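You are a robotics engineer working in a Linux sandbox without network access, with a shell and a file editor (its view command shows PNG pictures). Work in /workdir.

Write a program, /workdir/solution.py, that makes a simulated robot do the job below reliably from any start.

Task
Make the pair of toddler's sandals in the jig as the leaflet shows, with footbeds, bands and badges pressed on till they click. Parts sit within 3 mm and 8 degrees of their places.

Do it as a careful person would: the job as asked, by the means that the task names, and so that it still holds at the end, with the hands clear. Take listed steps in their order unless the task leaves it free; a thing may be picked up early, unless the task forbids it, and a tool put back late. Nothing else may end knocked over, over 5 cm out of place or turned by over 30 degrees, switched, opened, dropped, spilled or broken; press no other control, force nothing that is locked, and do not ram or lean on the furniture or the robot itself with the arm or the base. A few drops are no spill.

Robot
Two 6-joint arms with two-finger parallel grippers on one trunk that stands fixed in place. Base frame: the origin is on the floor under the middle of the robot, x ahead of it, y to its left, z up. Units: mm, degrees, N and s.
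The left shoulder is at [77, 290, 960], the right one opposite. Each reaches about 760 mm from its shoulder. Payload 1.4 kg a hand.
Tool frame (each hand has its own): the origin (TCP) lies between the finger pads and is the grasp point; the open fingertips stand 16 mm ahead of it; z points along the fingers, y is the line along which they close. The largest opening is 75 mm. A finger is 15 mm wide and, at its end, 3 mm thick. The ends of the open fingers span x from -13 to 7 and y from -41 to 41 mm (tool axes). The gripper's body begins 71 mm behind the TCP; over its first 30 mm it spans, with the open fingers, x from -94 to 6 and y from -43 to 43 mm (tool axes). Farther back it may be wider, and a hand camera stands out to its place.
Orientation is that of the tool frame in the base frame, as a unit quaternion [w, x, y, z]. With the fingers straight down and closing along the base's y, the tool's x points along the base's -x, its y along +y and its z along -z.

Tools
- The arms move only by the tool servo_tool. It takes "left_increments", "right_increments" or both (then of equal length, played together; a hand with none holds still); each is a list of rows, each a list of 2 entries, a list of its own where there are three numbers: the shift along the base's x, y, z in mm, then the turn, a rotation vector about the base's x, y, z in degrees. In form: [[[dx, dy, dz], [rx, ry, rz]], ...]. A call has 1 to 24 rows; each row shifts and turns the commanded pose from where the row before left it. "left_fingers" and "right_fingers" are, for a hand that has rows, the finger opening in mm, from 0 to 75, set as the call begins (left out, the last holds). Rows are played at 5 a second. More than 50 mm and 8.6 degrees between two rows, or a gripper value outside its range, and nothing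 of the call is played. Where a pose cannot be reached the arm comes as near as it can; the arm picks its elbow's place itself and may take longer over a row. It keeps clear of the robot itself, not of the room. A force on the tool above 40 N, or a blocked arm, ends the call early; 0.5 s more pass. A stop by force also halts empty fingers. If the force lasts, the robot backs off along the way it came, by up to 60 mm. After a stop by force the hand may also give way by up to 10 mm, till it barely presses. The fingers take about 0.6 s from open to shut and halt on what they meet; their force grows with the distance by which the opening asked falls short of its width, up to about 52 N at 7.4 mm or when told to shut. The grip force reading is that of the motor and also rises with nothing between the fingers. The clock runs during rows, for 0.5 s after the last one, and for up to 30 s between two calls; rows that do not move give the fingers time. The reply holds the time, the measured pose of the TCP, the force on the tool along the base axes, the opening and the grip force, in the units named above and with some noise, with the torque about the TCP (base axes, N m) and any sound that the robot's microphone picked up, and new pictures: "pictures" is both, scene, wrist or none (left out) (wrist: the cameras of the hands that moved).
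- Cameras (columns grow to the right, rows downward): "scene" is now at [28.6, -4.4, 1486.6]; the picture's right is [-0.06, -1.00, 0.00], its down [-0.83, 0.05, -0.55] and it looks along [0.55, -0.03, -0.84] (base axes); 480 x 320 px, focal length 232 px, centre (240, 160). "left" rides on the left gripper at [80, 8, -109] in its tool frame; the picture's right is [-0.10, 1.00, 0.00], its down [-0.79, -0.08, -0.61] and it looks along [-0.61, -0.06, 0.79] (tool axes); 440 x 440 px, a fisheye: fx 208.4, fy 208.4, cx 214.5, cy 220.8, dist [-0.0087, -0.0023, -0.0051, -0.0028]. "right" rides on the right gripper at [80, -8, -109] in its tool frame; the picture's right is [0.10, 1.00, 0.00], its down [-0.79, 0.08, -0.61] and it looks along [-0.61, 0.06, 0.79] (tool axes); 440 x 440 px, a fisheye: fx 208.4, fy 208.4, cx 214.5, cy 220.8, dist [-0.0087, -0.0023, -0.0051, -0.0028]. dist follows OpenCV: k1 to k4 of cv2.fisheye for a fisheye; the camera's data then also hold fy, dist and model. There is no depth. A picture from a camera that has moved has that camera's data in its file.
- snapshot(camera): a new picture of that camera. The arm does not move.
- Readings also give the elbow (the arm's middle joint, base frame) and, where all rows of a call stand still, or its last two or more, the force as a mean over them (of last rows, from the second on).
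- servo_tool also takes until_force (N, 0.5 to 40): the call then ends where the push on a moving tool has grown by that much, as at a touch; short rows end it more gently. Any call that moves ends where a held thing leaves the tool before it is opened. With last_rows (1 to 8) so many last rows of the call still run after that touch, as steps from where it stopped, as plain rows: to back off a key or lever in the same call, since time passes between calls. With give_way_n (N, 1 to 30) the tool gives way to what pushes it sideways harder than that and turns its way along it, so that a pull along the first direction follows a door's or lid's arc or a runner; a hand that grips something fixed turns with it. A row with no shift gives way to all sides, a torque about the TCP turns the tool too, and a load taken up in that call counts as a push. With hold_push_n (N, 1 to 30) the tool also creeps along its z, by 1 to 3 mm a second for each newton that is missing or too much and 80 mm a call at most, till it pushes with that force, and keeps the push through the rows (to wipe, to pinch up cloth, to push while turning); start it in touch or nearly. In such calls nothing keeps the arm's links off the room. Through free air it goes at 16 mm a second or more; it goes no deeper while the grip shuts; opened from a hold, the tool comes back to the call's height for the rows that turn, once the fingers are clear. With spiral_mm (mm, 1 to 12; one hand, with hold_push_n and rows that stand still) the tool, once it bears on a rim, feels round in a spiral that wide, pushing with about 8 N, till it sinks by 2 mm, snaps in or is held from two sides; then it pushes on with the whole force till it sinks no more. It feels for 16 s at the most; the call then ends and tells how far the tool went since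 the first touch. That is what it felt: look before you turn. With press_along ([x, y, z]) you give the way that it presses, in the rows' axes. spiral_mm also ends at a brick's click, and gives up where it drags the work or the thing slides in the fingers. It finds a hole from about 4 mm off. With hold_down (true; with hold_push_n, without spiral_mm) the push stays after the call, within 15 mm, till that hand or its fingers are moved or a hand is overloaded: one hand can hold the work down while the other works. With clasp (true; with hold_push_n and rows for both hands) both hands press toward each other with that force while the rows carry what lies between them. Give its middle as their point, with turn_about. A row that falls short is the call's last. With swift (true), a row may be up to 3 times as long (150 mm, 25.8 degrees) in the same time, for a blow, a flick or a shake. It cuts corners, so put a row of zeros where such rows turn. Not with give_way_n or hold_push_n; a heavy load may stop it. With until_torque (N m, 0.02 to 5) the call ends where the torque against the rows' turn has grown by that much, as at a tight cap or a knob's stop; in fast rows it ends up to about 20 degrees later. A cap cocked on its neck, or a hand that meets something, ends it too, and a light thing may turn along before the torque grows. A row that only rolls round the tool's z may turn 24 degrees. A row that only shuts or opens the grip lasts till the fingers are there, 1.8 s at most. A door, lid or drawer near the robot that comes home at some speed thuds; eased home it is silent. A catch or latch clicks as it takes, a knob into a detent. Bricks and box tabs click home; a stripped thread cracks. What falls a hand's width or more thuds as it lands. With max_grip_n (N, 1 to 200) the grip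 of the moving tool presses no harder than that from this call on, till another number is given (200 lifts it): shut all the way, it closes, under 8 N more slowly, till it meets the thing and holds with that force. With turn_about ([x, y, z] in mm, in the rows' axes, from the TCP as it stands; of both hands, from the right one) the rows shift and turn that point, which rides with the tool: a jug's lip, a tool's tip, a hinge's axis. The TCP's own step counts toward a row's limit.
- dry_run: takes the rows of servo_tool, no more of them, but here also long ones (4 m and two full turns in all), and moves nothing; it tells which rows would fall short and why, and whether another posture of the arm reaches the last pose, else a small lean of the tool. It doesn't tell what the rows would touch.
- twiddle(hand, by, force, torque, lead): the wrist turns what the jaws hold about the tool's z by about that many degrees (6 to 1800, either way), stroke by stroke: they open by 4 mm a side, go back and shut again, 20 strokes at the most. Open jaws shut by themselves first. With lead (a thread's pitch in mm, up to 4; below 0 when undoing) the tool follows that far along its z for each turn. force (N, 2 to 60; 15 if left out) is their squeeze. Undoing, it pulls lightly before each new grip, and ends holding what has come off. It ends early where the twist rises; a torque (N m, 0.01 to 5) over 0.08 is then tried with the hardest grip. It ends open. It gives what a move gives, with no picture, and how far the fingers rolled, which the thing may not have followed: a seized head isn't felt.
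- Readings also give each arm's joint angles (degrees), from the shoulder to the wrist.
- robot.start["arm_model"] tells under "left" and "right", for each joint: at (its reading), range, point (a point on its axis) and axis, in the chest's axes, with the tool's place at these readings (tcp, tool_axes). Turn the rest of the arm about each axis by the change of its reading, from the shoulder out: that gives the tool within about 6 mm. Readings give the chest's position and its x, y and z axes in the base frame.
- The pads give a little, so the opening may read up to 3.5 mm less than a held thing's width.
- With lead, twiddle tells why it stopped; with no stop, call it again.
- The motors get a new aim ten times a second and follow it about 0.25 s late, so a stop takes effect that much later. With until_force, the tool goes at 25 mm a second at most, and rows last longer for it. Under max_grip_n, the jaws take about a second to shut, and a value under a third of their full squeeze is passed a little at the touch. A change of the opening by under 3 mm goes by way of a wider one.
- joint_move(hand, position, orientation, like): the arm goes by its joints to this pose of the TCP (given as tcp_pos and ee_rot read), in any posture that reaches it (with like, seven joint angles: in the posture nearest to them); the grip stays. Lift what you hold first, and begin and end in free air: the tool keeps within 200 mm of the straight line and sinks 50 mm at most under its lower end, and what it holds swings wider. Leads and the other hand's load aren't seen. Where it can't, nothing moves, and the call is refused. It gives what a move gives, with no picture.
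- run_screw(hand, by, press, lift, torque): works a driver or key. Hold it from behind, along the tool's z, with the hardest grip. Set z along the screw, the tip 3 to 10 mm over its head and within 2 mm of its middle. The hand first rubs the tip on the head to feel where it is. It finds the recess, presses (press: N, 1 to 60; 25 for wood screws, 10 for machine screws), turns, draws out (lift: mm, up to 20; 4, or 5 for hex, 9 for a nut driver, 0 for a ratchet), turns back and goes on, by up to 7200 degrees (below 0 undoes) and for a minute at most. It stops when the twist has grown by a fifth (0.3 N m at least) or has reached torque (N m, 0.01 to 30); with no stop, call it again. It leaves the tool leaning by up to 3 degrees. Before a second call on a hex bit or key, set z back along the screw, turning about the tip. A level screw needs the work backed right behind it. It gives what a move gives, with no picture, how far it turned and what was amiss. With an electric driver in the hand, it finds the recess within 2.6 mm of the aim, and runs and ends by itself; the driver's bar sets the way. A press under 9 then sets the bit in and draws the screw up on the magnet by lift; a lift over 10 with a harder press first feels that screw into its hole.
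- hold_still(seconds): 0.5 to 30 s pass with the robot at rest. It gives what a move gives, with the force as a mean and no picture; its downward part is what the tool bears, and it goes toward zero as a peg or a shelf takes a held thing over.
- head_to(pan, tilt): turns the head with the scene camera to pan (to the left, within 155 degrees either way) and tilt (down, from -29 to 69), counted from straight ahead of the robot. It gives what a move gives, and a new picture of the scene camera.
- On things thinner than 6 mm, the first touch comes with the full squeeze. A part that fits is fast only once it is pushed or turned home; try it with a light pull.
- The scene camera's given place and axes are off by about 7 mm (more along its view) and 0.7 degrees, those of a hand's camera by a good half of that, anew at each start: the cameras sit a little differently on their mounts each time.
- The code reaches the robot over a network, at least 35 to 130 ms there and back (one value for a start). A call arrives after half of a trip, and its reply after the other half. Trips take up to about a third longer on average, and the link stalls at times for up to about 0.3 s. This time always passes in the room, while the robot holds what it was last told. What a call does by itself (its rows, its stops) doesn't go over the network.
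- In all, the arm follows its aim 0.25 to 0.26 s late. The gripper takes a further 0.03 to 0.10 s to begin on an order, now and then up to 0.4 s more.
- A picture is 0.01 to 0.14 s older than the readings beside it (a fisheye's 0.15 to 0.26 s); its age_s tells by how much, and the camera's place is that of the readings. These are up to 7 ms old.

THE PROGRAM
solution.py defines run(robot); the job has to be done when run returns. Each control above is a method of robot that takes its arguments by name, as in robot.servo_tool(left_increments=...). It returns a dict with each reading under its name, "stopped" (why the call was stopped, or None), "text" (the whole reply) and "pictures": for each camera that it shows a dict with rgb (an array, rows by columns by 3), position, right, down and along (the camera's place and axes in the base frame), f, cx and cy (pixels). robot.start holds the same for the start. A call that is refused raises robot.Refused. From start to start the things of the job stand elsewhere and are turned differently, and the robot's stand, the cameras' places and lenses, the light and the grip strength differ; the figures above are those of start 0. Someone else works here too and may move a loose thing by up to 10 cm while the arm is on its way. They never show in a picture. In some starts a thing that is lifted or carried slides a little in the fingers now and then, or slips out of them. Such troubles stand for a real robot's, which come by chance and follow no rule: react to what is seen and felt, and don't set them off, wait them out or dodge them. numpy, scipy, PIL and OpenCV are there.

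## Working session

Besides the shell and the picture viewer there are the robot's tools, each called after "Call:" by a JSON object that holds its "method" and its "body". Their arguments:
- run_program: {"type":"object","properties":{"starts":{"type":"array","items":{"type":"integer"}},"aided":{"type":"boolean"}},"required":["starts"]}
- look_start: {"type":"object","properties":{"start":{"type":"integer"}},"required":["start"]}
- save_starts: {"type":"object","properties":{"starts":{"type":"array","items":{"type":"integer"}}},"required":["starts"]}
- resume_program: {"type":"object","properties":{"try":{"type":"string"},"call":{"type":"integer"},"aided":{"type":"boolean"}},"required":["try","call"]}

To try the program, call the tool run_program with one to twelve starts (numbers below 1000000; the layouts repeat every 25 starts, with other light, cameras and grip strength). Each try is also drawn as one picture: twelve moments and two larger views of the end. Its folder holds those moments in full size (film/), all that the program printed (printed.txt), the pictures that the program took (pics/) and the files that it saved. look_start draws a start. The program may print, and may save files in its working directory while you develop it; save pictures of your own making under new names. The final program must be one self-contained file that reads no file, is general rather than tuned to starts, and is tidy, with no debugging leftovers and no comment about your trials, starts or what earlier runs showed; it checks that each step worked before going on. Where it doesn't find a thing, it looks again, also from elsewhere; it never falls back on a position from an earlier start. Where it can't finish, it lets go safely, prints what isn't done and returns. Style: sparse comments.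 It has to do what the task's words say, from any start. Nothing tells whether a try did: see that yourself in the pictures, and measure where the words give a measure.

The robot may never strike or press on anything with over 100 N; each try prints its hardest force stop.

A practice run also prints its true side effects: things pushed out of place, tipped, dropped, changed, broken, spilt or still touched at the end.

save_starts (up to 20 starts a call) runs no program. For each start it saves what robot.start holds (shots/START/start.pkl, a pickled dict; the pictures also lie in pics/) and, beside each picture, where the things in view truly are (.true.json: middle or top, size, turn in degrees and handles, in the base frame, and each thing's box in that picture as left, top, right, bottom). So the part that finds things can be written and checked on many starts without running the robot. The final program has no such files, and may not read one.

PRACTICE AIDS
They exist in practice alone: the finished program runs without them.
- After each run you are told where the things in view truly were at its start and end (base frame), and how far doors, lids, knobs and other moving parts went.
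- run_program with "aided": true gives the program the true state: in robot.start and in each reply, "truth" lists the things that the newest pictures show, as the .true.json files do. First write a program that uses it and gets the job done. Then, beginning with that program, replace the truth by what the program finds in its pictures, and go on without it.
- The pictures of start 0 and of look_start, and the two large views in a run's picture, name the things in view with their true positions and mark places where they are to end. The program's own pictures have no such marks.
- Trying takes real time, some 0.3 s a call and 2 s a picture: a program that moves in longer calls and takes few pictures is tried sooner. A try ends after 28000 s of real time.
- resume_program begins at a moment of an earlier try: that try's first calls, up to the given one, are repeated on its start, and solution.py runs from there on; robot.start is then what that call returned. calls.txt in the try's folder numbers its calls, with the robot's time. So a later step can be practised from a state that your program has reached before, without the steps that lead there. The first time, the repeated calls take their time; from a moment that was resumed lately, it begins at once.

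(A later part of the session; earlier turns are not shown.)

Call:
{"method": "run_program", "body": {"starts": [2], "aided": true}}

```text
start 2: the program ran to its end; ended at 40 s after 19 calls; force stops 0; side effects: none; picture: runs/004_start2/film.png
truly, at the start (base frame, mm): left sandal sole middle [468.0, 232.0, 752.0], turned -85.0 degrees; heel cushion middle [548.0, 502.0, 748.0], turned -72.0 degrees; squeaker middle [260.0, 288.0, 748.0], turned -100.0 degrees; light module middle [433.0, 500.0, 748.0], turned -66.0 degrees; right sandal sole middle [502.0, -167.0, 752.0], turned 64.0 degrees; heel cushion middle [248.0, -322.0, 748.0], turned 178.0 degrees; squeaker middle [265.0, -123.0, 748.0], turned 127.0 degrees; light module middle [288.0, -74.0, 748.0], turned -94.0 degrees; left sandal footbed middle [443.0, 390.0, 747.0], turned -106.0 degrees; orange low sandal band middle [315.0, 497.0, 763.0], turned -176.0 degrees; teal high sandal band middle [244.0, 342.0, 769.0], turned -11.0 degrees; yellow star badge middle [265.0, 19.0, 759.0], turned -90.0 degrees; right sandal footbed middle [527.0, -328.0, 747.0], turned 113.0 degrees; teal low sandal band middle [282.0, 205.0, 763.0], turned 15.0 degrees; orange high sandal band middle [267.0, -387.0, 769.0], turned -153.0 degrees; purple flower badge middle [265.0, 80.0, 759.0], turned -90.0 degrees
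truly, at the end (base frame, mm): left sandal sole middle [468.0, 232.0, 752.0], turned -85.0 degrees; heel cushion middle [548.0, 502.0, 748.0], turned -72.0 degrees; squeaker middle [260.0, 288.0, 748.0], turned -100.0 degrees; light module middle [433.0, 500.0, 748.0], turned -66.0 degrees; right sandal sole middle [502.0, -167.0, 752.0], turned 64.0 degrees; heel cushion middle [248.0, -322.0, 748.0], turned 178.0 degrees; squeaker middle [265.0, -123.0, 748.0], turned 127.0 degrees; light module middle [288.0, -74.0, 748.0], turned -94.0 degrees; left sandal footbed middle [443.0, 390.0, 747.0], turned -106.0 degrees; orange low sandal band middle [315.0, 497.0, 763.0], turned -176.0 degrees; teal high sandal band middle [244.0, 342.0, 769.0], turned -11.0 degrees; yellow star badge middle [265.0, 19.0, 759.0], turned -90.0 degrees; right sandal footbed middle [527.0, -328.0, 747.0], turned 113.0 degrees; teal low sandal band middle [282.0, 205.0, 763.0], turned 15.0 degrees; orange high sandal band middle [267.0, -387.0, 769.0], turned -153.0 degrees; purple flower badge middle [265.0, 80.0, 759.0], turned -90.0 degrees
04, 0.77, -0.8]
right_torque: [-0.03, 0.01, -0.03]
right_width: 75.0
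right_gripper_force: 0.1
right_joint angles: [-33.0, -11.3, 0.0, 109.6, 81.6, 90.4, -32.8]
right_elbow: [33.9, -283.0, 1219.0]
left joints allow a turn about the tool's z of: [130.0, -100.0]
chest position: [-0.0, 0.1, 960.0]
chest axes: [[1.0, 0.0, 0.0], [0.0, 1.0, 0.0], [0.0, 0.0, 1.0]]
head pan, tilt: [2.1, 62.8]
left [653. 142. 956.] err [ 2.3 -2.8  2.7] [-0.2 -0.5  0.4] None [-3.3, 2.5, 0.3] [19.2, 37.3, 0.0, 82.5, -4.0, 107.6, 8.7]
left [653.  42. 956.] err [ 0.1 -3.3  2.9] [-0.1 -0.3 -0.5] None [-4.9, 2.5, 0.0] [29.5, 47.0, 0.0, 65.1, 5.6, 116.0, 13.2]
left [653. -58. 956.] err [2.9 5.8 7.2] [-0.8 -0.9 -0.5] None [-1.8, 1.8, 1.5] [37.1, 71.0, 0.0, 18.6, 29.4, 122.7, 17.5]
left [653. 142. 886.] err [-1.6 10.  -3.3] [-0.1  0.4  0.4] None [3.0, -1.5, -0.4] [17.9, 42.7, 0.0, 91.3, -17.4, 106.5, 8.1]
left [653.  42. 886.] err [-0.9  9.1  2.2] [-0.2 -0.3 -0.4] None [-3.5, 2.5, -0.4] [28.3, 50.2, 0.0, 76.0, -8.8, 115.1, 12.6]
left [653. -58. 886.] err [-1.2  9.4  2.8] [-0.2 -0.1 -0.5] None [-3.8, 4.0, -0.8] [37.1, 66.0, 0.0, 44.8, 9.1, 122.7, 17.5]
left [573.  42. 956.] err [-1.2 10.6 -2.5] [0.2 0.5 0.4] None [2.4, -2.3, -0.5] [33.2, 30.2, 0.0, 93.5, -3.9, 120.0, 15.8]
left [400.  50. 900.] err [-1.5 10.2  1.4] [-0.1 -0.3 -0.1] None [-3.3, 2.2, -0.5] [32.1, 42.4, 0.0, 64.3, 72.9, 90.2, 32.1]
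left [430.  50. 830.] err [-2.5 11.4  1.6] [ 0.1 -0.3  0.3] None [-4.2, 2.1, 0.7] [30.1, 51.8, 0.0, 63.6, 64.3, 90.2, 30.6]
left [468. 232. 900.] err [-1.1 10.6  0.5] [ 0.2 -0.5  0.5] None [-0.5, 0.0, 0.2] [7.3, 43.2, 0.0, 63.2, 73.2, 90.3, 7.7]
left [468. 232. 810.] err [-0.8 11.2  2. ] [ 0.3 -0.2  0.3] None [-0.1, -0.3, 1.4] [7.3, 48.1, 0.0, 75.2, 56.6, 90.3, 7.7]
left [443. 390. 810.] err [-2.   9.7  1.1] [ 0.3 -0.2  0.3] None [1.2, 0.3, -0.6] [-13.1, 44.0, 0.0, 82.8, 53.0, 90.3, -12.7]
left [433. 500. 810.] err [ 0.5 12.8  2.4] [ 0.3 -0.2  0.5] None [-4.4, -1.4, 1.4] [-26.9, 51.1, 0.0, 69.5, 59.0, 90.3, -26.5]
left [315. 497. 850.] err [-2.6  8.2 -0.5] [0.  0.5 0.5] None [1.8, 1.1, -0.3] [-34.6, 25.7, 0.0, 103.5, 51.2, 90.3, -34.2]
left [244. 342. 850.] err [-2.  10.6 -1.4] [-0.2  0.3 -0.2] None [1.8, 0.3, -1.5] [-13.2, 0.0, 0.0, 136.1, 44.1, 89.8, -13.4]
left [265.  80. 850.] err [2.1 6.7 1.4] [-0.6  0.  -0.2] None [-1.6, 1.5, 0.5] [40.1, 18.8, 0.0, 112.9, 47.9, 89.5, 39.9]
left [265.  80. 800.] err [-0.8  9.4  2. ] [-0.3  0.2  0. ] None [0.4, 0.2, 1.2] [40.1, 24.3, 0.0, 118.3, 37.3, 89.6, 40.1]
```

```bash
cd /workdir; ls runs/004_start2 runs/004_start2/pics | head -80; head -40 runs/004_start2/printed.txt; cat runs/004_start2/calls.txt | cut -c1-200 | head; cat > mont.py <<'E'
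import sys
from PIL import Image
def mont(files,out,cols=3,scale=1.0,rot=True,crop=None):
    ims=[]
    for f in files:
        im=Image.open(f).convert('RGB')
        if crop: im=im.crop(crop)
        if rot and 'scene' not in f and 'film' not in f: im=im.rotate(180)
        ims.append(im.resize((int(im.width*scale),int(im.height*scale)),Image.LANCZOS))
    w=max(i.width for i in ims);h=max(i.height for i in ims)
    W=Image.new('RGB',(w*min(cols,len(ims)),h*((len(ims)+cols-1)//cols)))
    for k,i in enumerate(ims): W.paste(i,((k%cols)*w,(k//cols)*h))
    W.save(out)
if __name__=='__main__':
    mont(sys.argv[3:],'v/a.png',int(sys.argv[1]),float(sys.argv[2]))
E
python3 mont.py 3 1.3 $(ls runs/004_start2/pics/*left.png | sed -n 2,7p)
```

```text
runs/004_start2:
calls.txt
film
film.png
log.pkl
pics
printed.txt
solution.py

runs/004_start2/pics:
000_left.json
000_left.png
000_right.json
000_right.png
000_scene.json
000_scene.png
002_left.json
002_left.png
004_left.json
004_left.png
005_left.json
005_left.png
006_left.json
006_left.png
007_left.json
007_left.png
009_left.json
009_left.png
010_left.json
010_left.png
013_left.json
013_left.png
014_left.json
014_left.png
015_left.json
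015_left.png
017_left.json
017_left.png
018_left.json
018_left.png
019_left.json
019_left.png
021_left.json
021_left.png
022_left.json
022_left.png
023_left.json
023_left.png
025_left.json
025_left.png
/workdir/runs/004_start2 ['.link', 'solution.py', 'printed.txt', 'pics'] True
right [ 200. -420. 1000.] err [-0.2 -0.4  2.6] [-0.3  0.1 -0.3] None [-2.1, 1.0, -0.5] [-33.0, -11.3, 0.0, 109.6, 81.6, 90.4, -32.7]
left [573.  42. 956.] err [-1.  -1.  -0.4] [-0.5  0.3  0.1] None [-3.3, 2.7, 0.0] [34.2, 31.2, 0.0, 91.5, -3.0, 120.5, 16.7]
time_s: 6.4
left_tcp_pos: [571.6, 41.0, 956.0]
left_ee_rot: [0.535, -0.003, 0.845, -0.003]
left_force: [-3.3, 2.7, 0.0]
left_mean force: [-2.64, 1.93, 0.1]
left_torque: [-0.02, 0.07, -0.02]
left_width: 75.0
left_gripper_force: 0.0
left_joint angles: [34.2, 31.2, 0.0, 91.5, -3.0, 120.5, 16.7]
left_elbow: [189.9, 212.0, 1185.8]
right_tcp_pos: [199.9, -420.4, 1002.6]
right_ee_rot: [-0.001, 0.002, 1.0, -0.003]
right_force: [-0.8, 0.9, -0.6]
right_mean force: [-1.04, 0.77, -0.8]
right_torque: [-0.03, 0.01, -0.03]
right_width: 75.0
right_gripper_force: 0.1
right_joint angles: [-33.0, -11.3, 0.0, 109.6, 81.6, 90.4, -32.8]
right_elbow: [33.9, -283.0, 1219.0]
left joints allow a turn about the tool's z of: [130.0, -100.0]
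chest position: [-0.0, 0.1, 960.0]
chest axes: [[1.0, 0.0, 0.0], [0.0, 1.0, 0.0], [0.0, 0.0, 1.0]]
head pan, tilt: [2.1, 62.8]
left [653. 142. 956.] err [ 2.3 -2.8  2.7] [-0.2 -0.5  0.4] None [-3.3, 2.5, 0.3] [19.2, 37.3, 0.0, 82.5, -4.0, 107.6, 8.7]
left [653.  42. 956.] err [ 0.1 -3.3  2.9] [-0.1 -0.3 -0.5] None [-4.9, 2.5, 0.0] [29.5, 47.0, 0.0, 65.1, 5.6, 116.0, 13.2]
left [653. -58. 956.] err [2.9 5.8 7.2] [-0.8 -0.9 -0.5] None [-1.8, 1.8, 1.5] [37.1, 71.0, 0.0, 18.6, 29.4, 122.7, 17.5]
left [653. 142. 886.] err [-1.6 10.  -3.3] [-0.1  0.4  0.4] None [3.0, -1.5, -0.4] [17.9, 42.7, 0.0, 91.3, -17.4, 106.5, 8.1]
left [653.  42. 886.] err [-0.9  9.1  2.2] [-0.2 -0.3 -0.4] None [-3.5, 2.5, -0.4] [28.3, 50.2, 0.0, 76.0, -8.8, 115.1, 12.6]
left [653. -58. 886.] err [-1.2  9.4  2.8] [-0.2 -0.1 -0.5] None [-3.8, 4.0, -0.8] [37.1, 66.0, 0.0, 44.8, 9.1, 122.7, 17.5]
left [573.  42. 956.] err [-1.2 10.6 -2.5] [0.2 0.5 0.4] None [2.4, -2.3, -0.5] [33.2, 30.2, 0.0, 93.5, -3.9, 120.0, 15.8]
left [400.  50. 900.] err [-1.5 10.2  1.4] [-0.1 -0.3 -0.1] None [-3.3, 2.2, -0.5] [32.1, 42.4, 0.0, 64.3, 72.9, 90.2, 32.1]
left [430.  50. 830.] err [-2.5 11.4  1.6] [ 0.1 -0.3  0.3] None [-4.2, 2.1, 0.7] [30.1, 51.8, 0.0, 63.6, 64.3, 90.2, 30.6]
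left [468. 232. 900.] err [-1.1 10.6  0.5] [ 0.2 -0.5  0.5] None [-0.5, 0.0, 0.2] [7.3, 43.2, 0.0, 63.2, 73.2, 90.3, 7.7]
left [468. 232. 810.] err [-0.8 11.2  2. ] [ 0.3 -0.2  0.3] None [-0.1, -0.3, 1.4] [7.3, 48.1, 0.0, 75.2, 56.6, 90.3, 7.7]
left [443. 390. 810.] err [-2.   9.7  1.1] [ 0.3 -0.2  0.3] None [1.2, 0.3, -0.6] [-13.1, 44.0, 0.0, 82.8, 53.0, 90.3, -12.7]
left [433. 500. 810.] err [ 0.5 12.8  2.4] [ 0.3 -0.2  0.5] None [-4.4, -1.4, 1.4] [-26.9, 51.1, 0.0, 69.5, 59.0, 90.3, -26.5]
left [315. 497. 850.] err [-2.6  8.2 -0.5] [0.  0.5 0.5] None [1.8, 1.1, -0.3] [-34.6, 25.7, 0.0, 103.5, 51.2, 90.3, -34.2]
1 3.4 s servo_tool
2 6.4 s servo_tool
3 8.3 s servo_tool
4 9.9 s servo_tool
5 11.3 s servo_tool
6 13.8 s servo_tool
7 15.5 s servo_tool
8 17.1 s servo_tool
9 19.1 s servo_tool
10 22.2 s servo_tool
```

View /workdir/v/a.png

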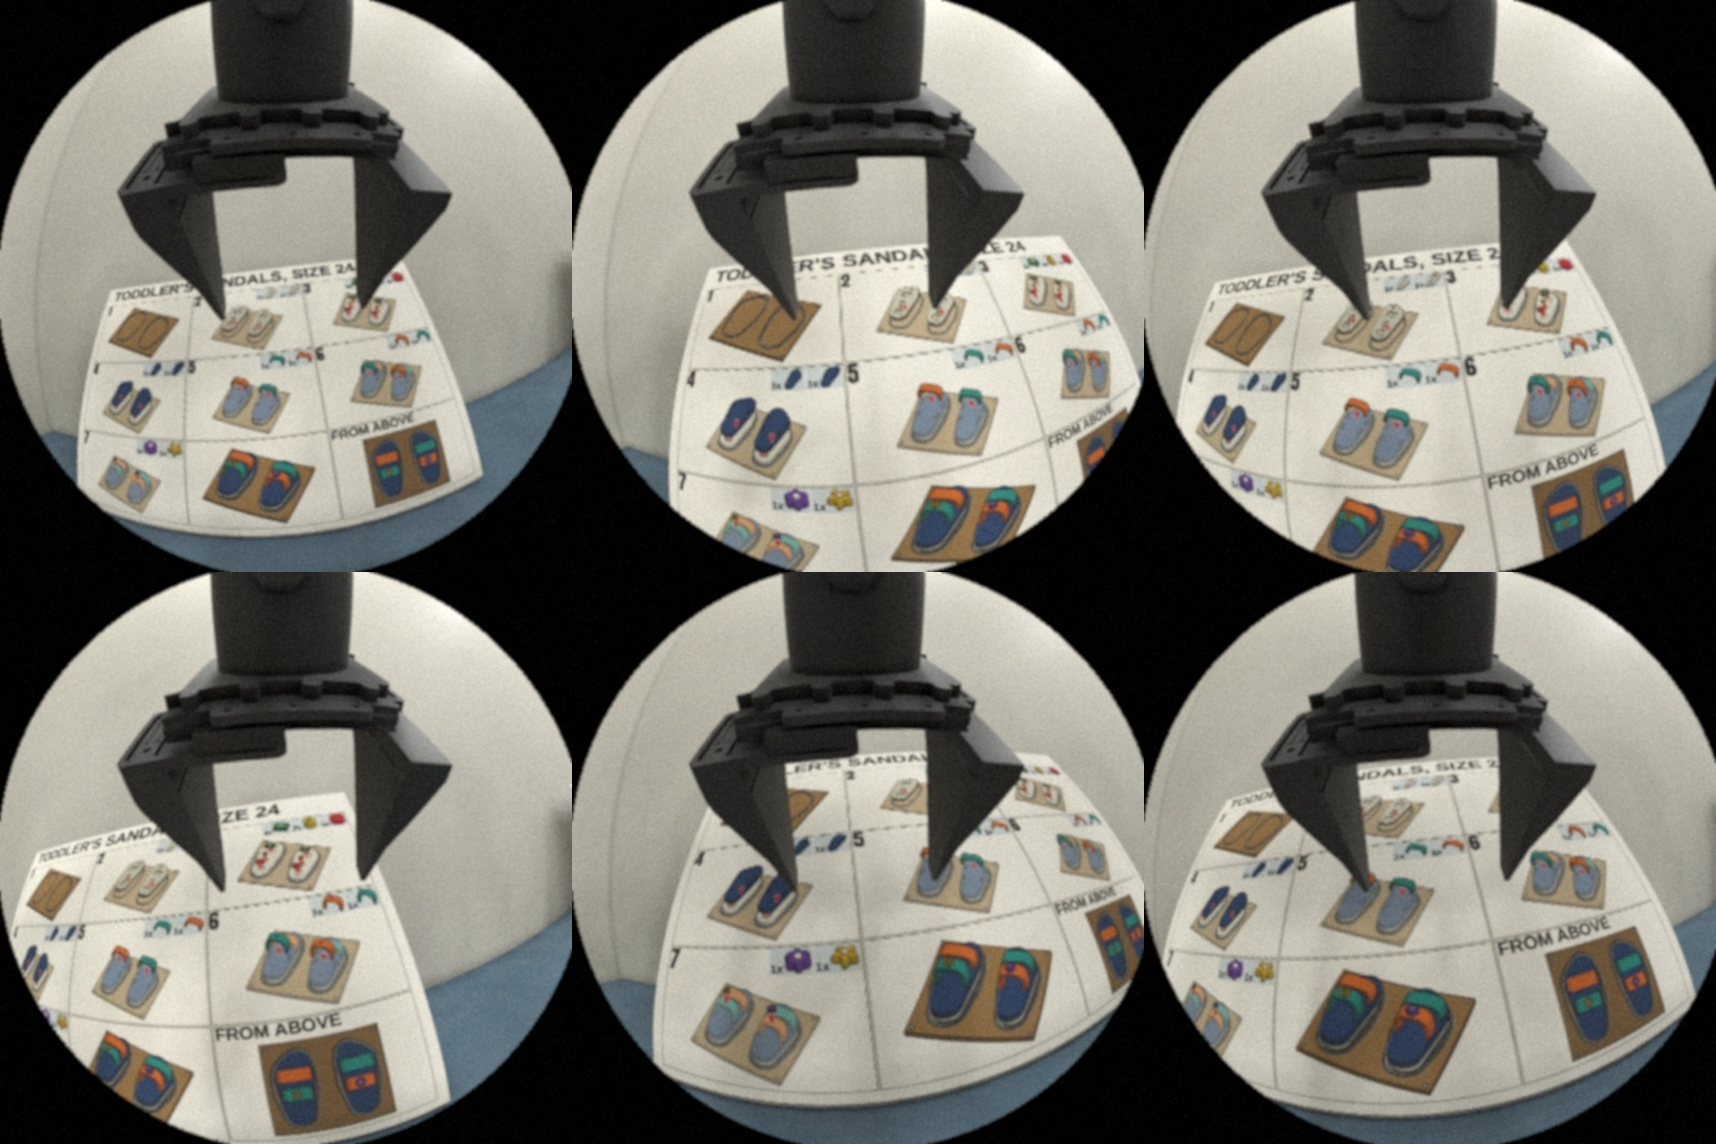

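```bash
cd /workdir; python3 mont.py 3 1.4 $(ls runs/004_start2/pics/*left.png | sed -n 11,19p)
```

```text
(no output)
```

View /workdir/v/a.png

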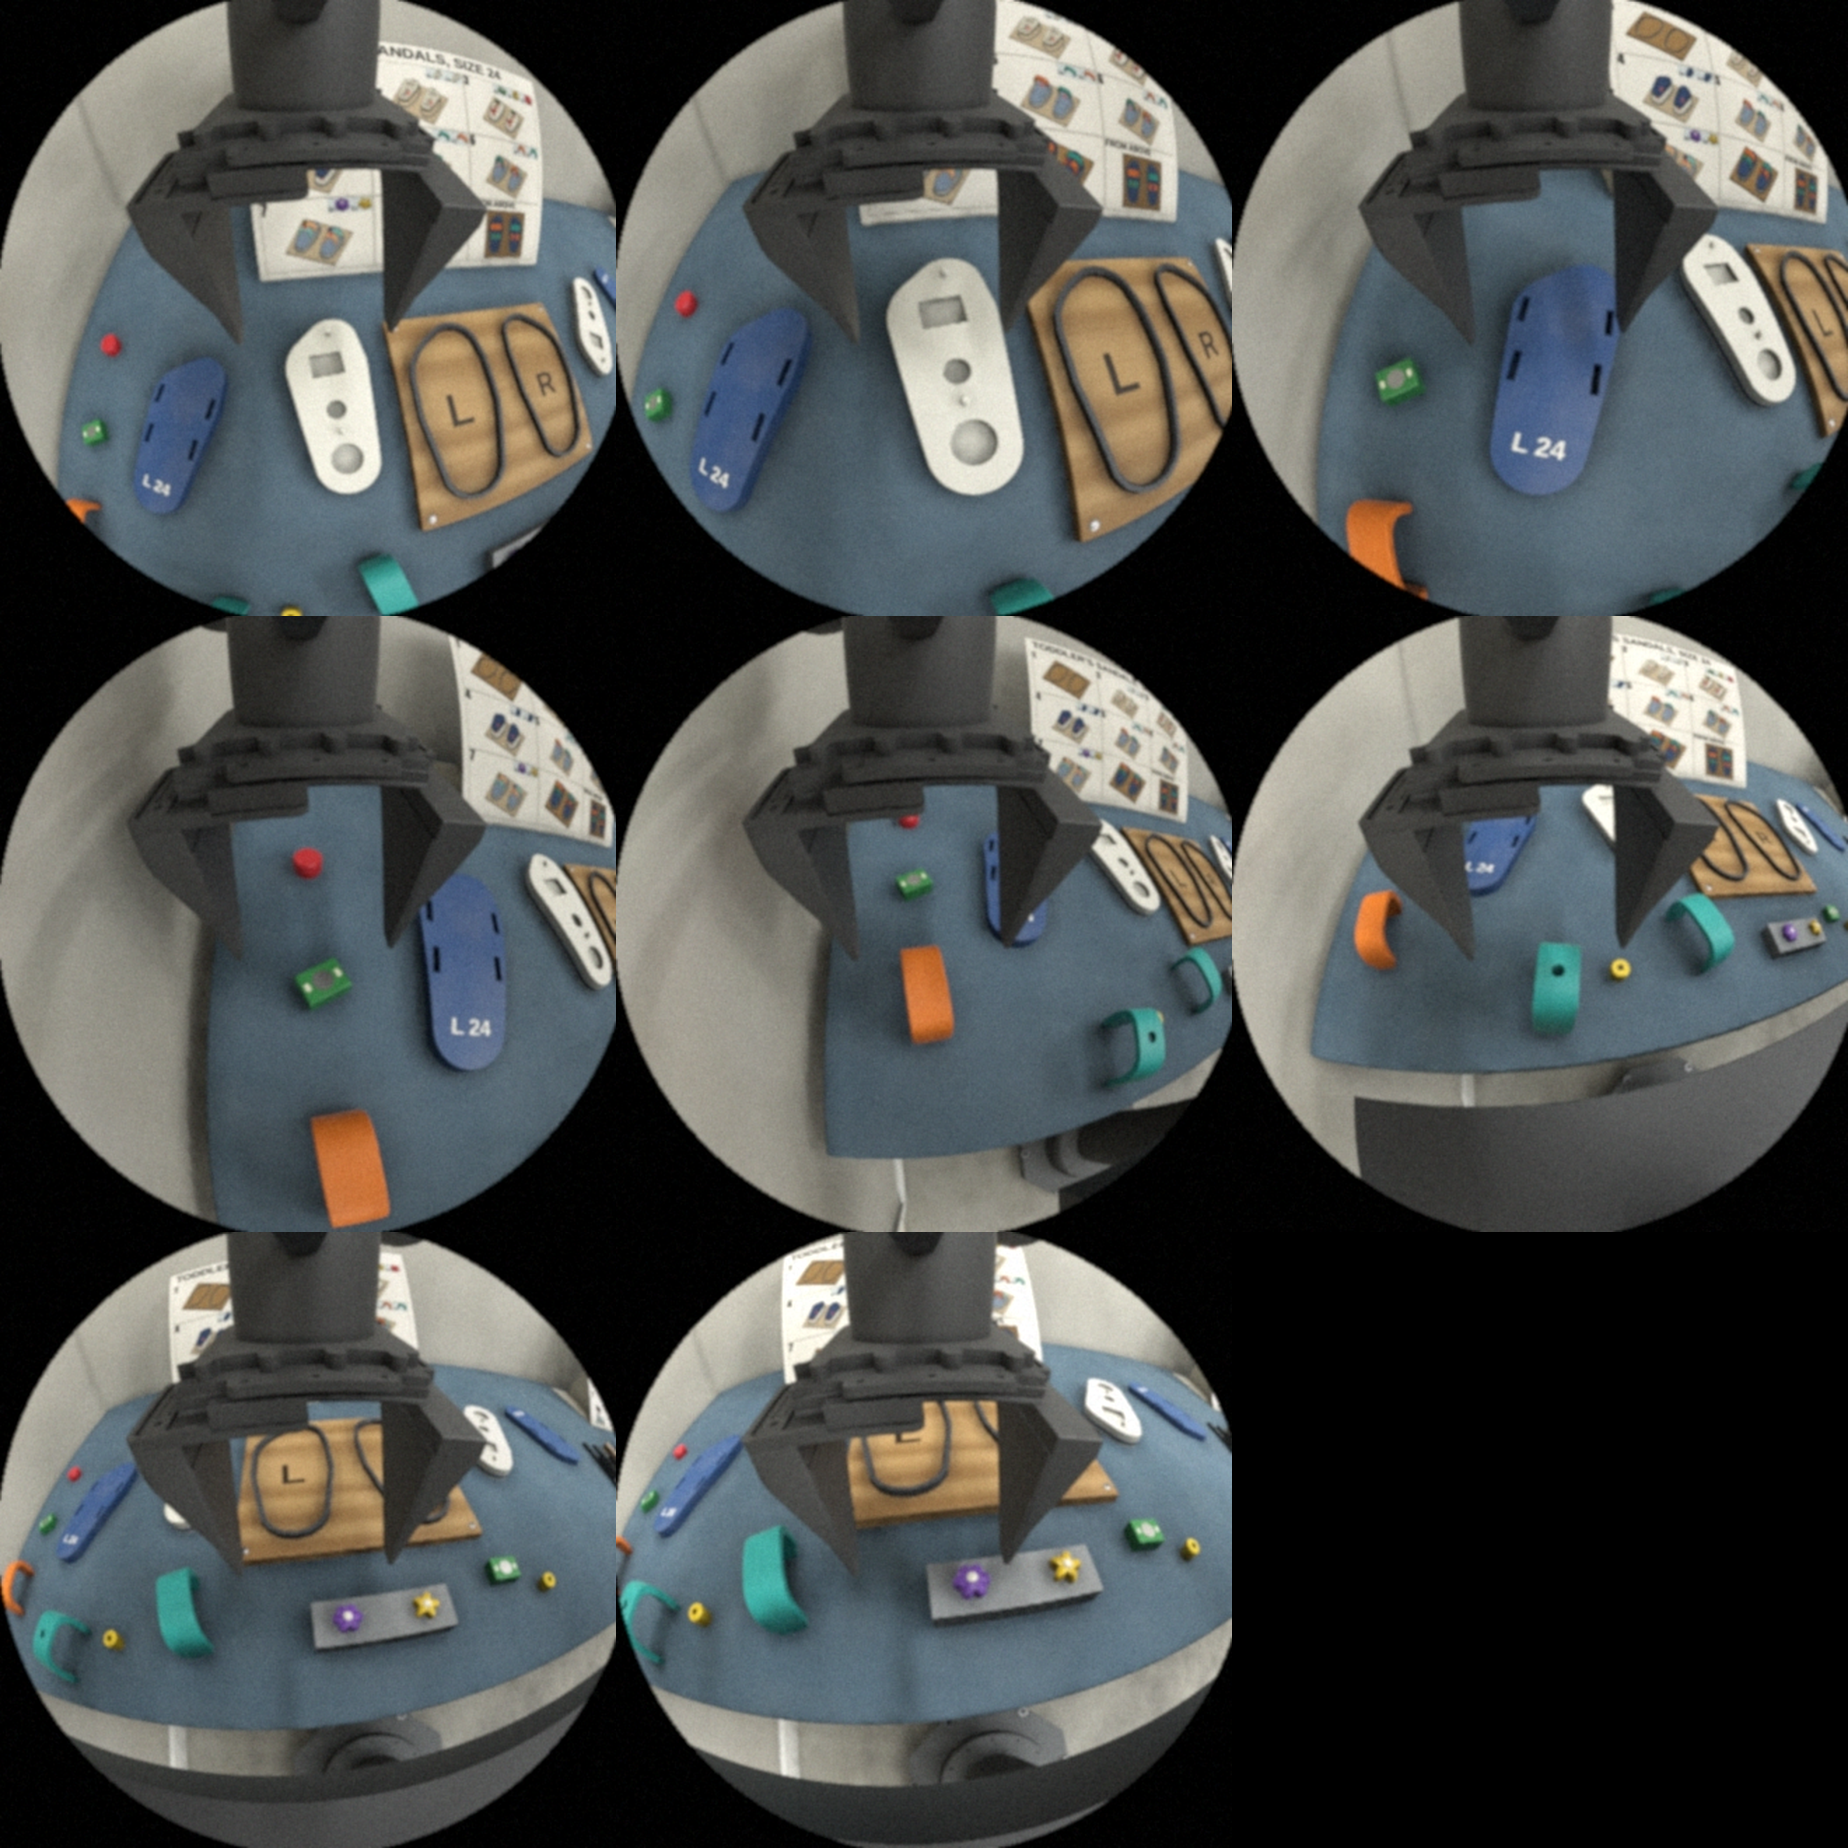

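View /workdir/runs/004_start2/film.png

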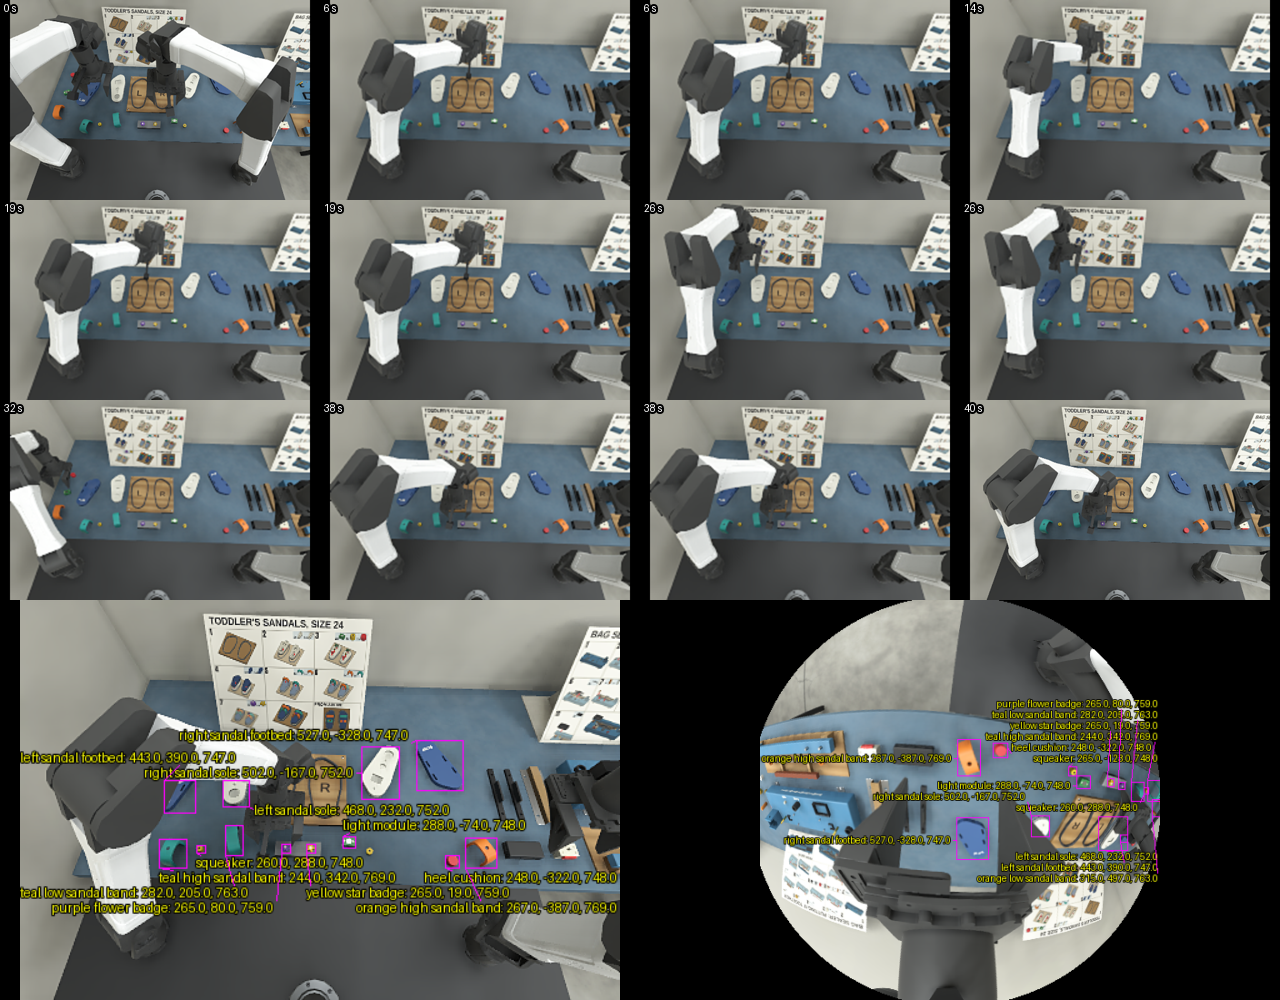

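```bash
cd /workdir; ls -la runs/004_start2/film; python3 -c "
import pickle
L=pickle.load(open('runs/004_start2/log.pkl','rb'))
o=L[11]
print(o.keys())
print(o['truth'] if not isinstance(o['truth'],dict) else o['truth'].keys())
"|cut -c1-1500
```

```text
total 2532
drwxr-xr-x 2 agent agent   4096 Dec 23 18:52 .
drwxr-xr-x 4 agent agent   4096 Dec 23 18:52 ..
-rw-r--r-- 1 agent agent 248741 Jan  1  1970 00_0s.png
-rw-r--r-- 1 agent agent 200839 Jan  1  1970 01_6s.png
-rw-r--r-- 1 agent agent 200839 Jan  1  1970 02_6s.png
-rw-r--r-- 1 agent agent 202195 Jan  1  1970 03_14s.png
-rw-r--r-- 1 agent agent 202032 Jan  1  1970 04_19s.png
-rw-r--r-- 1 agent agent 202032 Jan  1  1970 05_19s.png
-rw-r--r-- 1 agent agent 210119 Jan  1  1970 06_26s.png
-rw-r--r-- 1 agent agent 210119 Jan  1  1970 07_26s.png
-rw-r--r-- 1 agent agent 216249 Jan  1  1970 08_32s.png
-rw-r--r-- 1 agent agent 205708 Jan  1  1970 09_38s.png
-rw-r--r-- 1 agent agent 205708 Jan  1  1970 10_38s.png
-rw-r--r-- 1 agent agent 247737 Jan  1  1970 11_40s.png
dict_keys(['stopped', 'text', 'time_s', 'left_tcp_pos', 'left_ee_rot', 'left_force', 'left_mean force', 'left_torque', 'left_width', 'left_gripper_force', 'left_joint angles', 'left_elbow', 'right_tcp_pos', 'right_ee_rot', 'right_force', 'right_mean force', 'right_torque', 'right_width', 'right_gripper_force', 'right_joint angles', 'right_elbow', "left joints allow a turn about the tool's z of", 'chest position', 'chest axes', 'head pan, tilt', 'truth', 'pictures'])
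[{'name': 'left sandal sole', 'centre': [468.0, 232.0, 752.0], 'size': [78.0, 173.0, 25.0], 'yaw': -85.0, 'tilt': 0, 'foot_top_z': [740.0, 765.0]}, {'name': 'heel cushion', 'centre': [548.0, 502.0, 748.0], 'size': [26.0, 26.0, 16.0], 'yaw': -72.0, 'tilt': 0, 'foot_top_z': [740.0, 756.0]}, {'name': 'squeaker', 'centre': [260.0, 288.0, 748.0], 'size': [16.0, 16.0, 16.0], 'yaw': -100.0, 'tilt': 0, 'foot_top_z': [740.0, 756.0]}, {'name': 'light module', 'centre': [433.0, 500.0, 748.0], 'size': [30.0, 22.0, 16.0], 'yaw': -66.0, 'tilt': 0, 'foot_top_z': [740.0, 756.0]}, {'name': 'right sandal sole', 'centre': [502.0, -167.0, 752.0], 'size': [78.0, 173.0, 25.0], 'yaw': 64.0, 'tilt': 0, 'foot_top_z': [740.0, 765.0]}, {'name': 'heel cushion', 'centre': [248.0, -322.0, 748.0], 'size': [26.0, 26.0, 16.0], 'yaw': 178.0, 'tilt': 0, 'foot_top_z': [740.0, 756.0]}, {'name': 'squeaker', 'centre': [265.0, -123.0, 748.0], 'size': [16.0, 16.0, 16.0], 'yaw': 127.0, 'tilt': 0, 'foot_top_z': [740.0, 756.0]}, {'name': 'light module', 'centre': [288.0, -74.0, 748.0], 'size': [30.0, 22.0, 16.0], 'yaw': -94.0, 'tilt': 0, 'foot_top_z': [740.0, 756.0]}, {'name': 'left sandal footbed', 'centre': [443.0, 390.0, 747.0], 'size': [78.0, 173.0, 14.0], 'yaw': -106.0, 'tilt': 0, 'foot_top_z': [740.0, 754.0]}, {'name': 'orange low sandal band', 'centre': [315.0, 497.0, 763.0], 'size': [69.0, 28.0, 45.0], 'yaw': -176.0, 'tilt': 0, 'foot_top_z': [740.0, 785.0]}, {'name': 'teal high sandal band', 'centre': [244.0, 3
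```

```bash
cd /workdir; cat > dev.py <<'E'
import numpy as np, cv2, pickle, json
from scipy.spatial.transform import Rotation as Rot
from scipy.optimize import least_squares
from PIL import Image
def q2R(q): return Rot.from_quat([q[1],q[2],q[3],q[0]]).as_matrix()
def rv(v): return Rot.from_rotvec(v).as_matrix()
def logR(R): return Rot.from_matrix(R).as_rotvec()
def orth(M):
    u,_,v=np.linalg.svd(M); return u@v
class Cam:
    def __init__(s,p):
        s.img=p['rgb']; s.p=np.array(p['position'],float); s.R=orth(np.array([p['right'],p['down'],p['along']],float).T)
        s.f=np.array([p['f'],p.get('fy',p['f'])]); s.c=np.array([p['cx'],p['cy']]); s.k=p.get('dist') if p.get('model')=='fisheye' else None
    def projc(s,X):
        if s.k is None: return X[...,:2]/X[...,2:]*s.f+s.c-0.5
        r=np.hypot(X[...,0],X[...,1])+1e-9; t=np.arctan2(r,X[...,2]); t2=t*t; k=s.k
        d=t*(1+t2*(k[0]+t2*(k[1]+t2*(k[2]+t2*k[3]))))
        return X[...,:2]*(d/r)[...,None]*s.f+s.c-0.5
    def proj(s,P,R=None,p=None):
        return s.projc((np.asarray(P,float)-(s.p if p is None else p))@(s.R if R is None else R))
    def rayc(s,uv):
        m=(np.asarray(uv,float)+0.5-s.c)/s.f
        if s.k is None:
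            v=np.concatenate([m,np.ones(m.shape[:-1]+(1,))],-1); return v/np.linalg.norm(v,axis=-1,keepdims=True)
        d=np.linalg.norm(m,axis=-1)+1e-9; t=d.copy(); k=s.k
        for _ in range(8):
            t2=np.minimum(t,1.4)**2; t=d/(1+t2*(k[0]+t2*(k[1]+t2*(k[2]+t2*k[3]))))
        return np.concatenate([m*(np.sin(t)/d)[...,None],np.cos(t)[...,None]],-1)
    def onz(s,uv,z):
        v=s.rayc(uv)@s.R.T; return s.p+v*((z-s.p[2])/v[...,2])[...,None]
    def sample(s,P,interp=cv2.INTER_CUBIC):
        uv=s.proj(P).astype(np.float32); return cv2.remap(s.img,uv[...,0],uv[...,1],interp)
    def ortho(s,cx,cy,z,w,h,res):
        u=(np.arange(int(w/res))+.5)*res-w/2; v=(np.arange(int(h/res))+.5)*res-h/2
        U,V=np.meshgrid(u,v); return s.sample(np.stack([cx-V,cy-U,np.full_like(U,z)],-1))
    def look(s,P,w,n=400):
        a=np.asarray(P,float)-s.p; a/=np.linalg.norm(a); r=np.cross(a,[0,0,1.]); r/=np.linalg.norm(r); d=np.cross(a,r)
        u=np.linspace(-w/2,w/2,n); U,V=np.meshgrid(u,u)
        return s.sample(np.asarray(P,float)+U[...,None]*r+V[...,None]*d)
def tile(ims,cols,out='v/a.png'):
    h=max(i.shape[0] for i in ims);w=max(i.shape[1] for i in ims)
    W=np.zeros((h*((len(ims)+cols-1)//cols),w*min(cols,len(ims)),3),np.uint8)
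    for k,i in enumerate(ims): W[(k//cols)*h:(k//cols)*h+i.shape[0],(k%cols)*w:(k%cols)*w+i.shape[1]]=i
    Image.fromarray(W).save('/workdir/'+out)
E
cat > t1.py <<'E'
from dev import *
L=[o for o in pickle.load(open('runs/004_start2/log.pkl','rb')) if o.get('pictures')]
ims=[]
for o in L[8:]:
    c=Cam(o['pictures']['left'])
    im=c.ortho(400,200,750,760,560,1.25).copy()
    for t in o['truth']:
        x,y,z=t['centre']; cv2.circle(im,(int((380-(y-200))/1.25),int((280-(x-400))/1.25)),3,(255,0,255),-1)
    ims.append(im)
tile(ims[:9],3)
E
python3 t1.py
```

```text
(no output)
```

View /workdir/v/a.png

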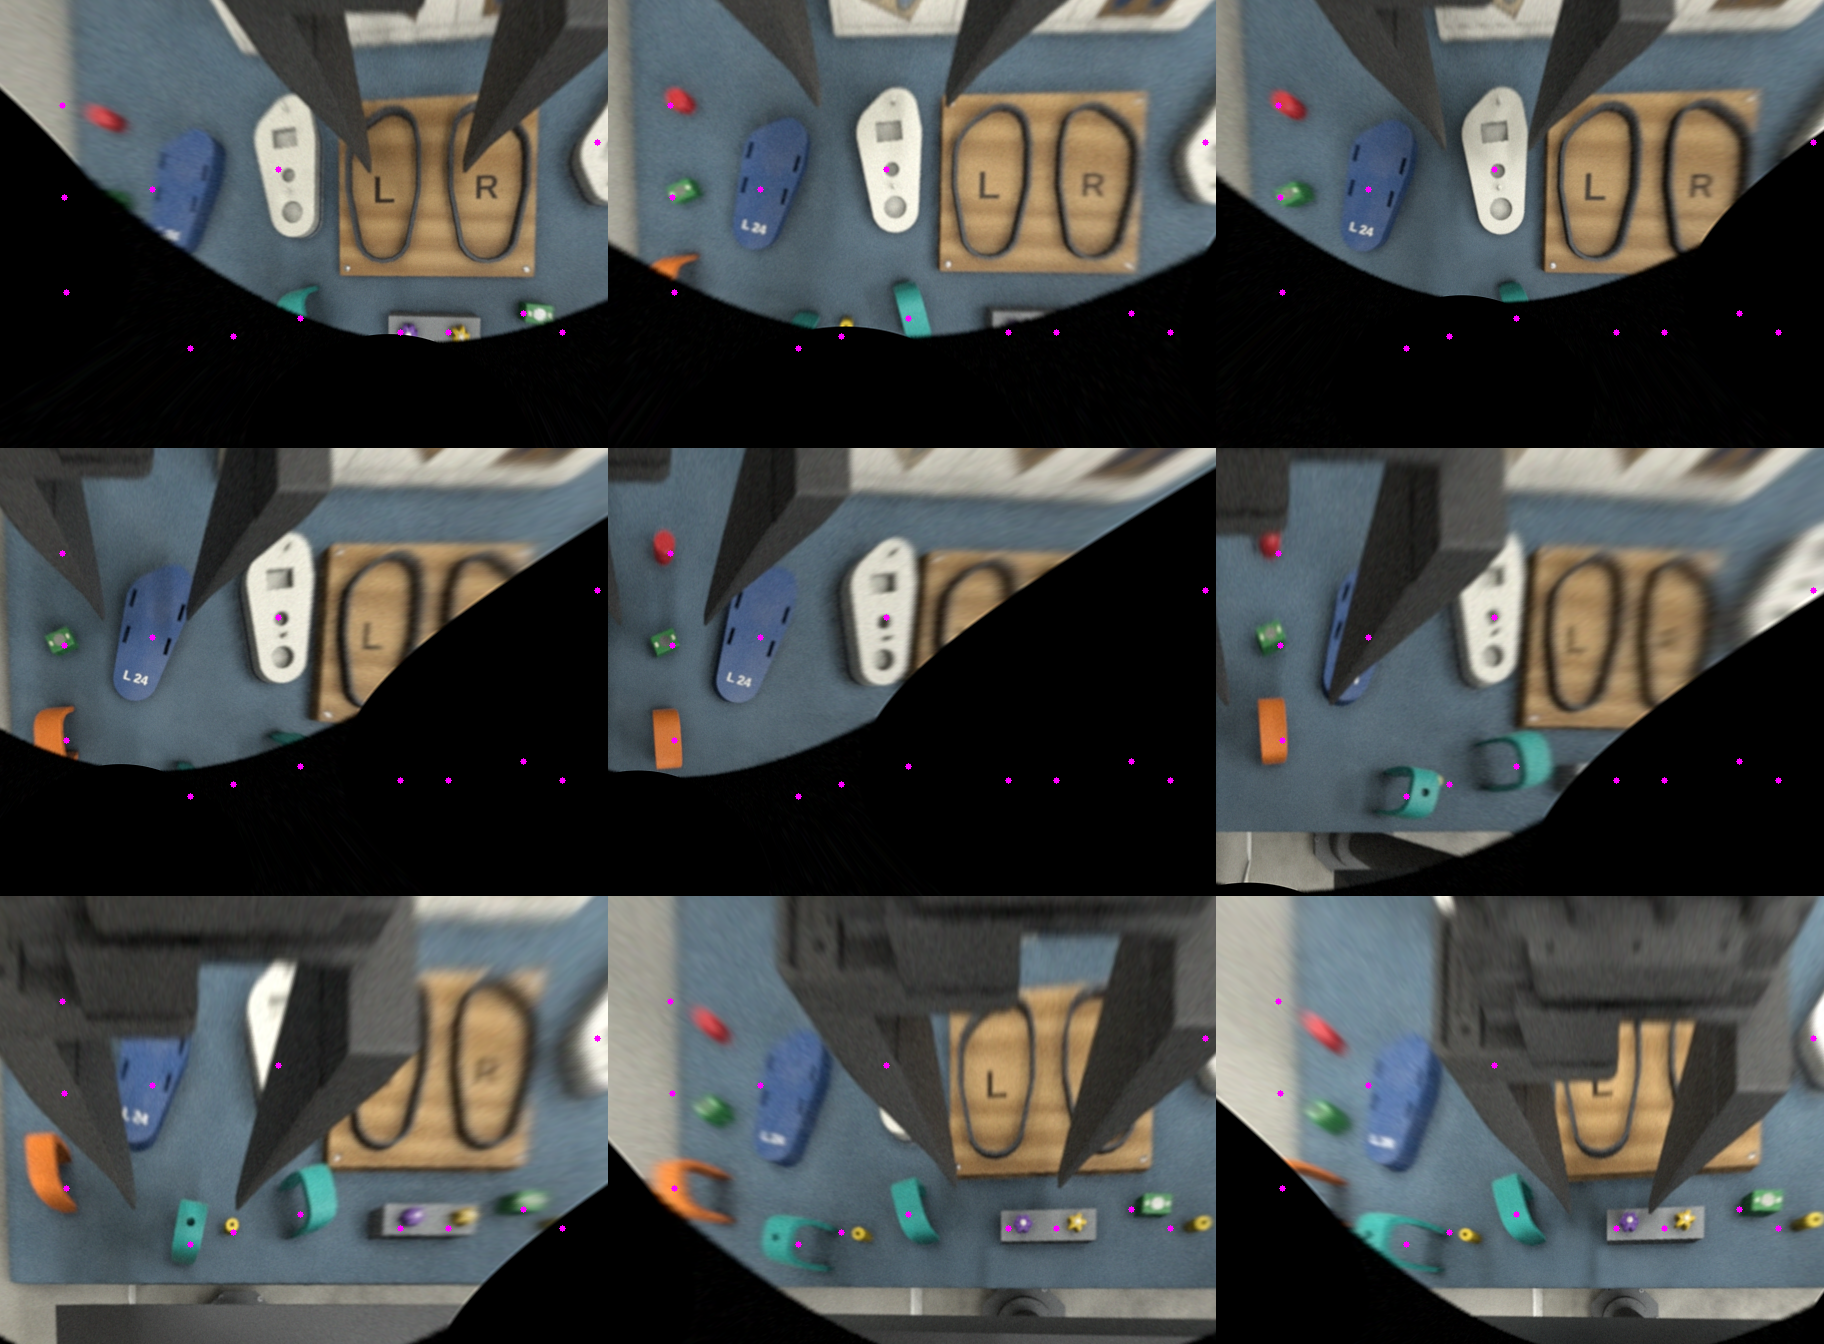

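```bash
cd /workdir; cat > t2.py <<'E'
from dev import *
np.set_printoptions(precision=3,suppress=True,linewidth=160)
J=[0,1,3,4,5,6]
def fk(m,q):
    R=np.eye(3);t=np.zeros(3)
    for j in J:
        a=np.array(m['axis'][j]);a/=np.linalg.norm(a);p=np.array(m['point'][j]);Rj=rv(a*np.radians(q[j]-m['at'][j]))
        t=t+R@(p-Rj@p);R=R@Rj
    return R@np.array(m['tool_axes']).T,R@m['tcp']+t+[0,0,960]
S=pickle.load(open('shots/2/start.pkl','rb'))
for o in pickle.load(open('runs/004_start2/log.pkl','rb'))[1::2]:
    R,p=fk(S['arm_model']['left'],o['left_joint angles'])
    Rr=q2R(o['left_ee_rot']);c=Cam(o['pictures']['left']) if o.get('pictures') else None
    print(p-o['left_tcp_pos'],np.degrees(logR(R@Rr.T)), Rr.T@(c.p-o['left_tcp_pos']) if c else '', np.degrees(logR(Rr.T@c.R)) if c else '')
for s in [0,1,2,3,25]:
  S=pickle.load(open(f'shots/{s}/start.pkl','rb'))
  for h in ['left','right']:
    m=S['arm_model'][h];q0=[0,0,0,90,90,90,0]
    R=np.eye(3);t=np.zeros(3);out=[]
    for j in J:
        a=np.array(m['axis'][j]);a/=np.linalg.norm(a);p=np.array(m['point'][j]);Rj=rv(a*np.radians(q0[j]-m['at'][j]))
        out.append(np.r_[R@p+t,R@a].round(2))
        t=t+R@(p-Rj@p);R=R@Rj
    if s<1: print(np.array(out))
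    c=Cam(S['pictures'][h]);Rr=q2R(S[h+'_ee_rot'])
    print(s,h,fk(m,q0)[1],c.f,c.c,c.k,Rr.T@(c.p-S[h+'_tcp_pos']),np.degrees(logR(Rr.T@c.R)),S['pictures']['scene']['f'],S['pictures']['scene']['position'])
E
python3 t2.py
```

```text
[0.11  0.191 0.433] [-0.023 -0.042  0.074] [  80.427    8.465 -108.18 ] [-28.349 -31.363  91.795]
[-0.353 -0.379  0.249] [-0.109  0.052 -0.076] [  80.393    8.657 -108.315] [-28.24  -31.364  91.793]
[-0.023  0.56  -0.46 ] [0.083 0.015 0.08 ] [  80.465    8.552 -108.075] [-28.35  -31.406  91.831]
[ 0.196 -0.053  0.637] [-0.015 -0.098  0.061] [  80.277    8.462 -108.133] [-28.388 -31.394  91.832]
[ 0.309  0.369 -0.046] [ 0.073 -0.092  0.12 ] [  79.469    8.424 -108.296] [-28.516 -31.348  91.857]
[-0.179  0.251 -0.322] [ 0.014  0.032 -0.053] [  79.27     8.67  -108.405] [-28.427 -31.366  91.916]
[-0.288 -0.261 -0.342] [-0.013  0.109  0.062] [  79.019    8.427 -108.67 ] [-28.329 -31.265  91.812]
[-0.141 -0.058  0.078] [ 0.012  0.047 -0.055] [  79.206    8.63  -108.77 ] [-28.354 -31.295  91.923]
[0.031 0.094 0.005] [-0.063  0.024  0.032] [  79.138    8.897 -108.696] [-28.368 -31.342  91.886]
[[ 60.   300.   -40.9    0.     0.    -1.  ]
 [ 79.95 299.97   0.     0.     1.     0.  ]
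 [ 80.04 299.95 264.05   0.     1.    -0.  ]
 [325.02 299.98 324.07   0.     1.     0.  ]
 [364.53 299.97 250.04   1.    -0.     0.  ]
 [324.98 300.02 214.77  -0.     0.     1.  ]]
0 left [ 280.982  299.96  1043.766] [208.4 208.4] [214.5 220.8] [-0.009 -0.002 -0.005 -0.003] [  80.457    8.964 -108.857] [-28.516 -31.309  91.643] 231.8 [  28.6   -4.4 1486.6]
[[  60.   -300.    -40.9     0.      0.      1.  ]
 [  80.01 -299.95    0.      0.      1.      0.  ]
 [  80.07 -299.96  263.96    0.      1.     -0.  ]
 [ 325.03 -299.93  323.99    0.      1.     -0.  ]
 [ 364.53 -300.03  249.97   -1.     -0.     -0.  ]
 [ 324.96 -299.98  214.69   -0.      0.     -1.  ]]
0 right [ 280.958 -299.974 1043.657] [208.4 208.4] [214.5 220.8] [-0.009 -0.002 -0.005 -0.003] [  81.635   -8.051 -110.119] [-30.576 -27.658  80.938] 231.8 [  28.6   -4.4 1486.6]
1 left [ 281.002  300.002 1043.731] [208.4 208.4] [214.5 220.8] [-0.009 -0.002 -0.005 -0.003] [  80.172    6.985 -108.89 ] [-28.53  -31.288  91.806] 193.0 [  31.2   15.7 1491.3]
1 right [ 280.971 -299.887 1043.71 ] [208.4 208.4] [214.5 220.8] [-0.009 -0.002 -0.005 -0.003] [  78.774   -8.469 -109.797] [-30.644 -27.635  81.187] 193.0 [  31.2   15.7 1491.3]
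2 left [ 280.95   300.006 1043.661] [208.4 208.4] [214.5 220.8] [-0.009 -0.002 -0.005 -0.003] [  78.905    8.656 -108.85 ] [-28.359 -31.252  91.915] 246.3 [  21.1    2.4 1479.1]
2 right [ 280.996 -300.022 1043.707] [208.4 208.4] [214.5 220.8] [-0.009 -0.002 -0.005 -0.003] [  80.493   -6.056 -110.414] [-30.47  -27.665  81.202] 246.3 [  21.1    2.4 1479.1]
3 left [ 281.055  299.911 1043.649] [208.4 208.4] [214.5 220.8] [-0.009 -0.002 -0.005 -0.003] [  80.06     7.261 -109.059] [-28.406 -31.435  91.979] 196.6 [  22.9   -7.9 1481.1]
3 right [ 280.982 -300.044 1043.705] [208.4 208.4] [214.5 220.8] [-0.009 -0.002 -0.005 -0.003] [  78.679   -8.783 -110.071] [-30.534 -27.752  81.191] 196.6 [  22.9   -7.9 1481.1]
25 left [ 280.98   299.964 1043.665] [208.4 208.4] [214.5 220.8] [-0.009 -0.002 -0.005 -0.003] [  80.339    8.766 -108.717] [-28.279 -31.303  91.699] 230.5 [  28.7   -5.3 1486.8]
25 right [ 281.021 -300.004 1043.639] [208.4 208.4] [214.5 220.8] [-0.009 -0.002 -0.005 -0.003] [  81.614   -7.893 -110.131] [-30.416 -27.684  81.059] 230.5 [  28.7   -5.3 1486.8]
```

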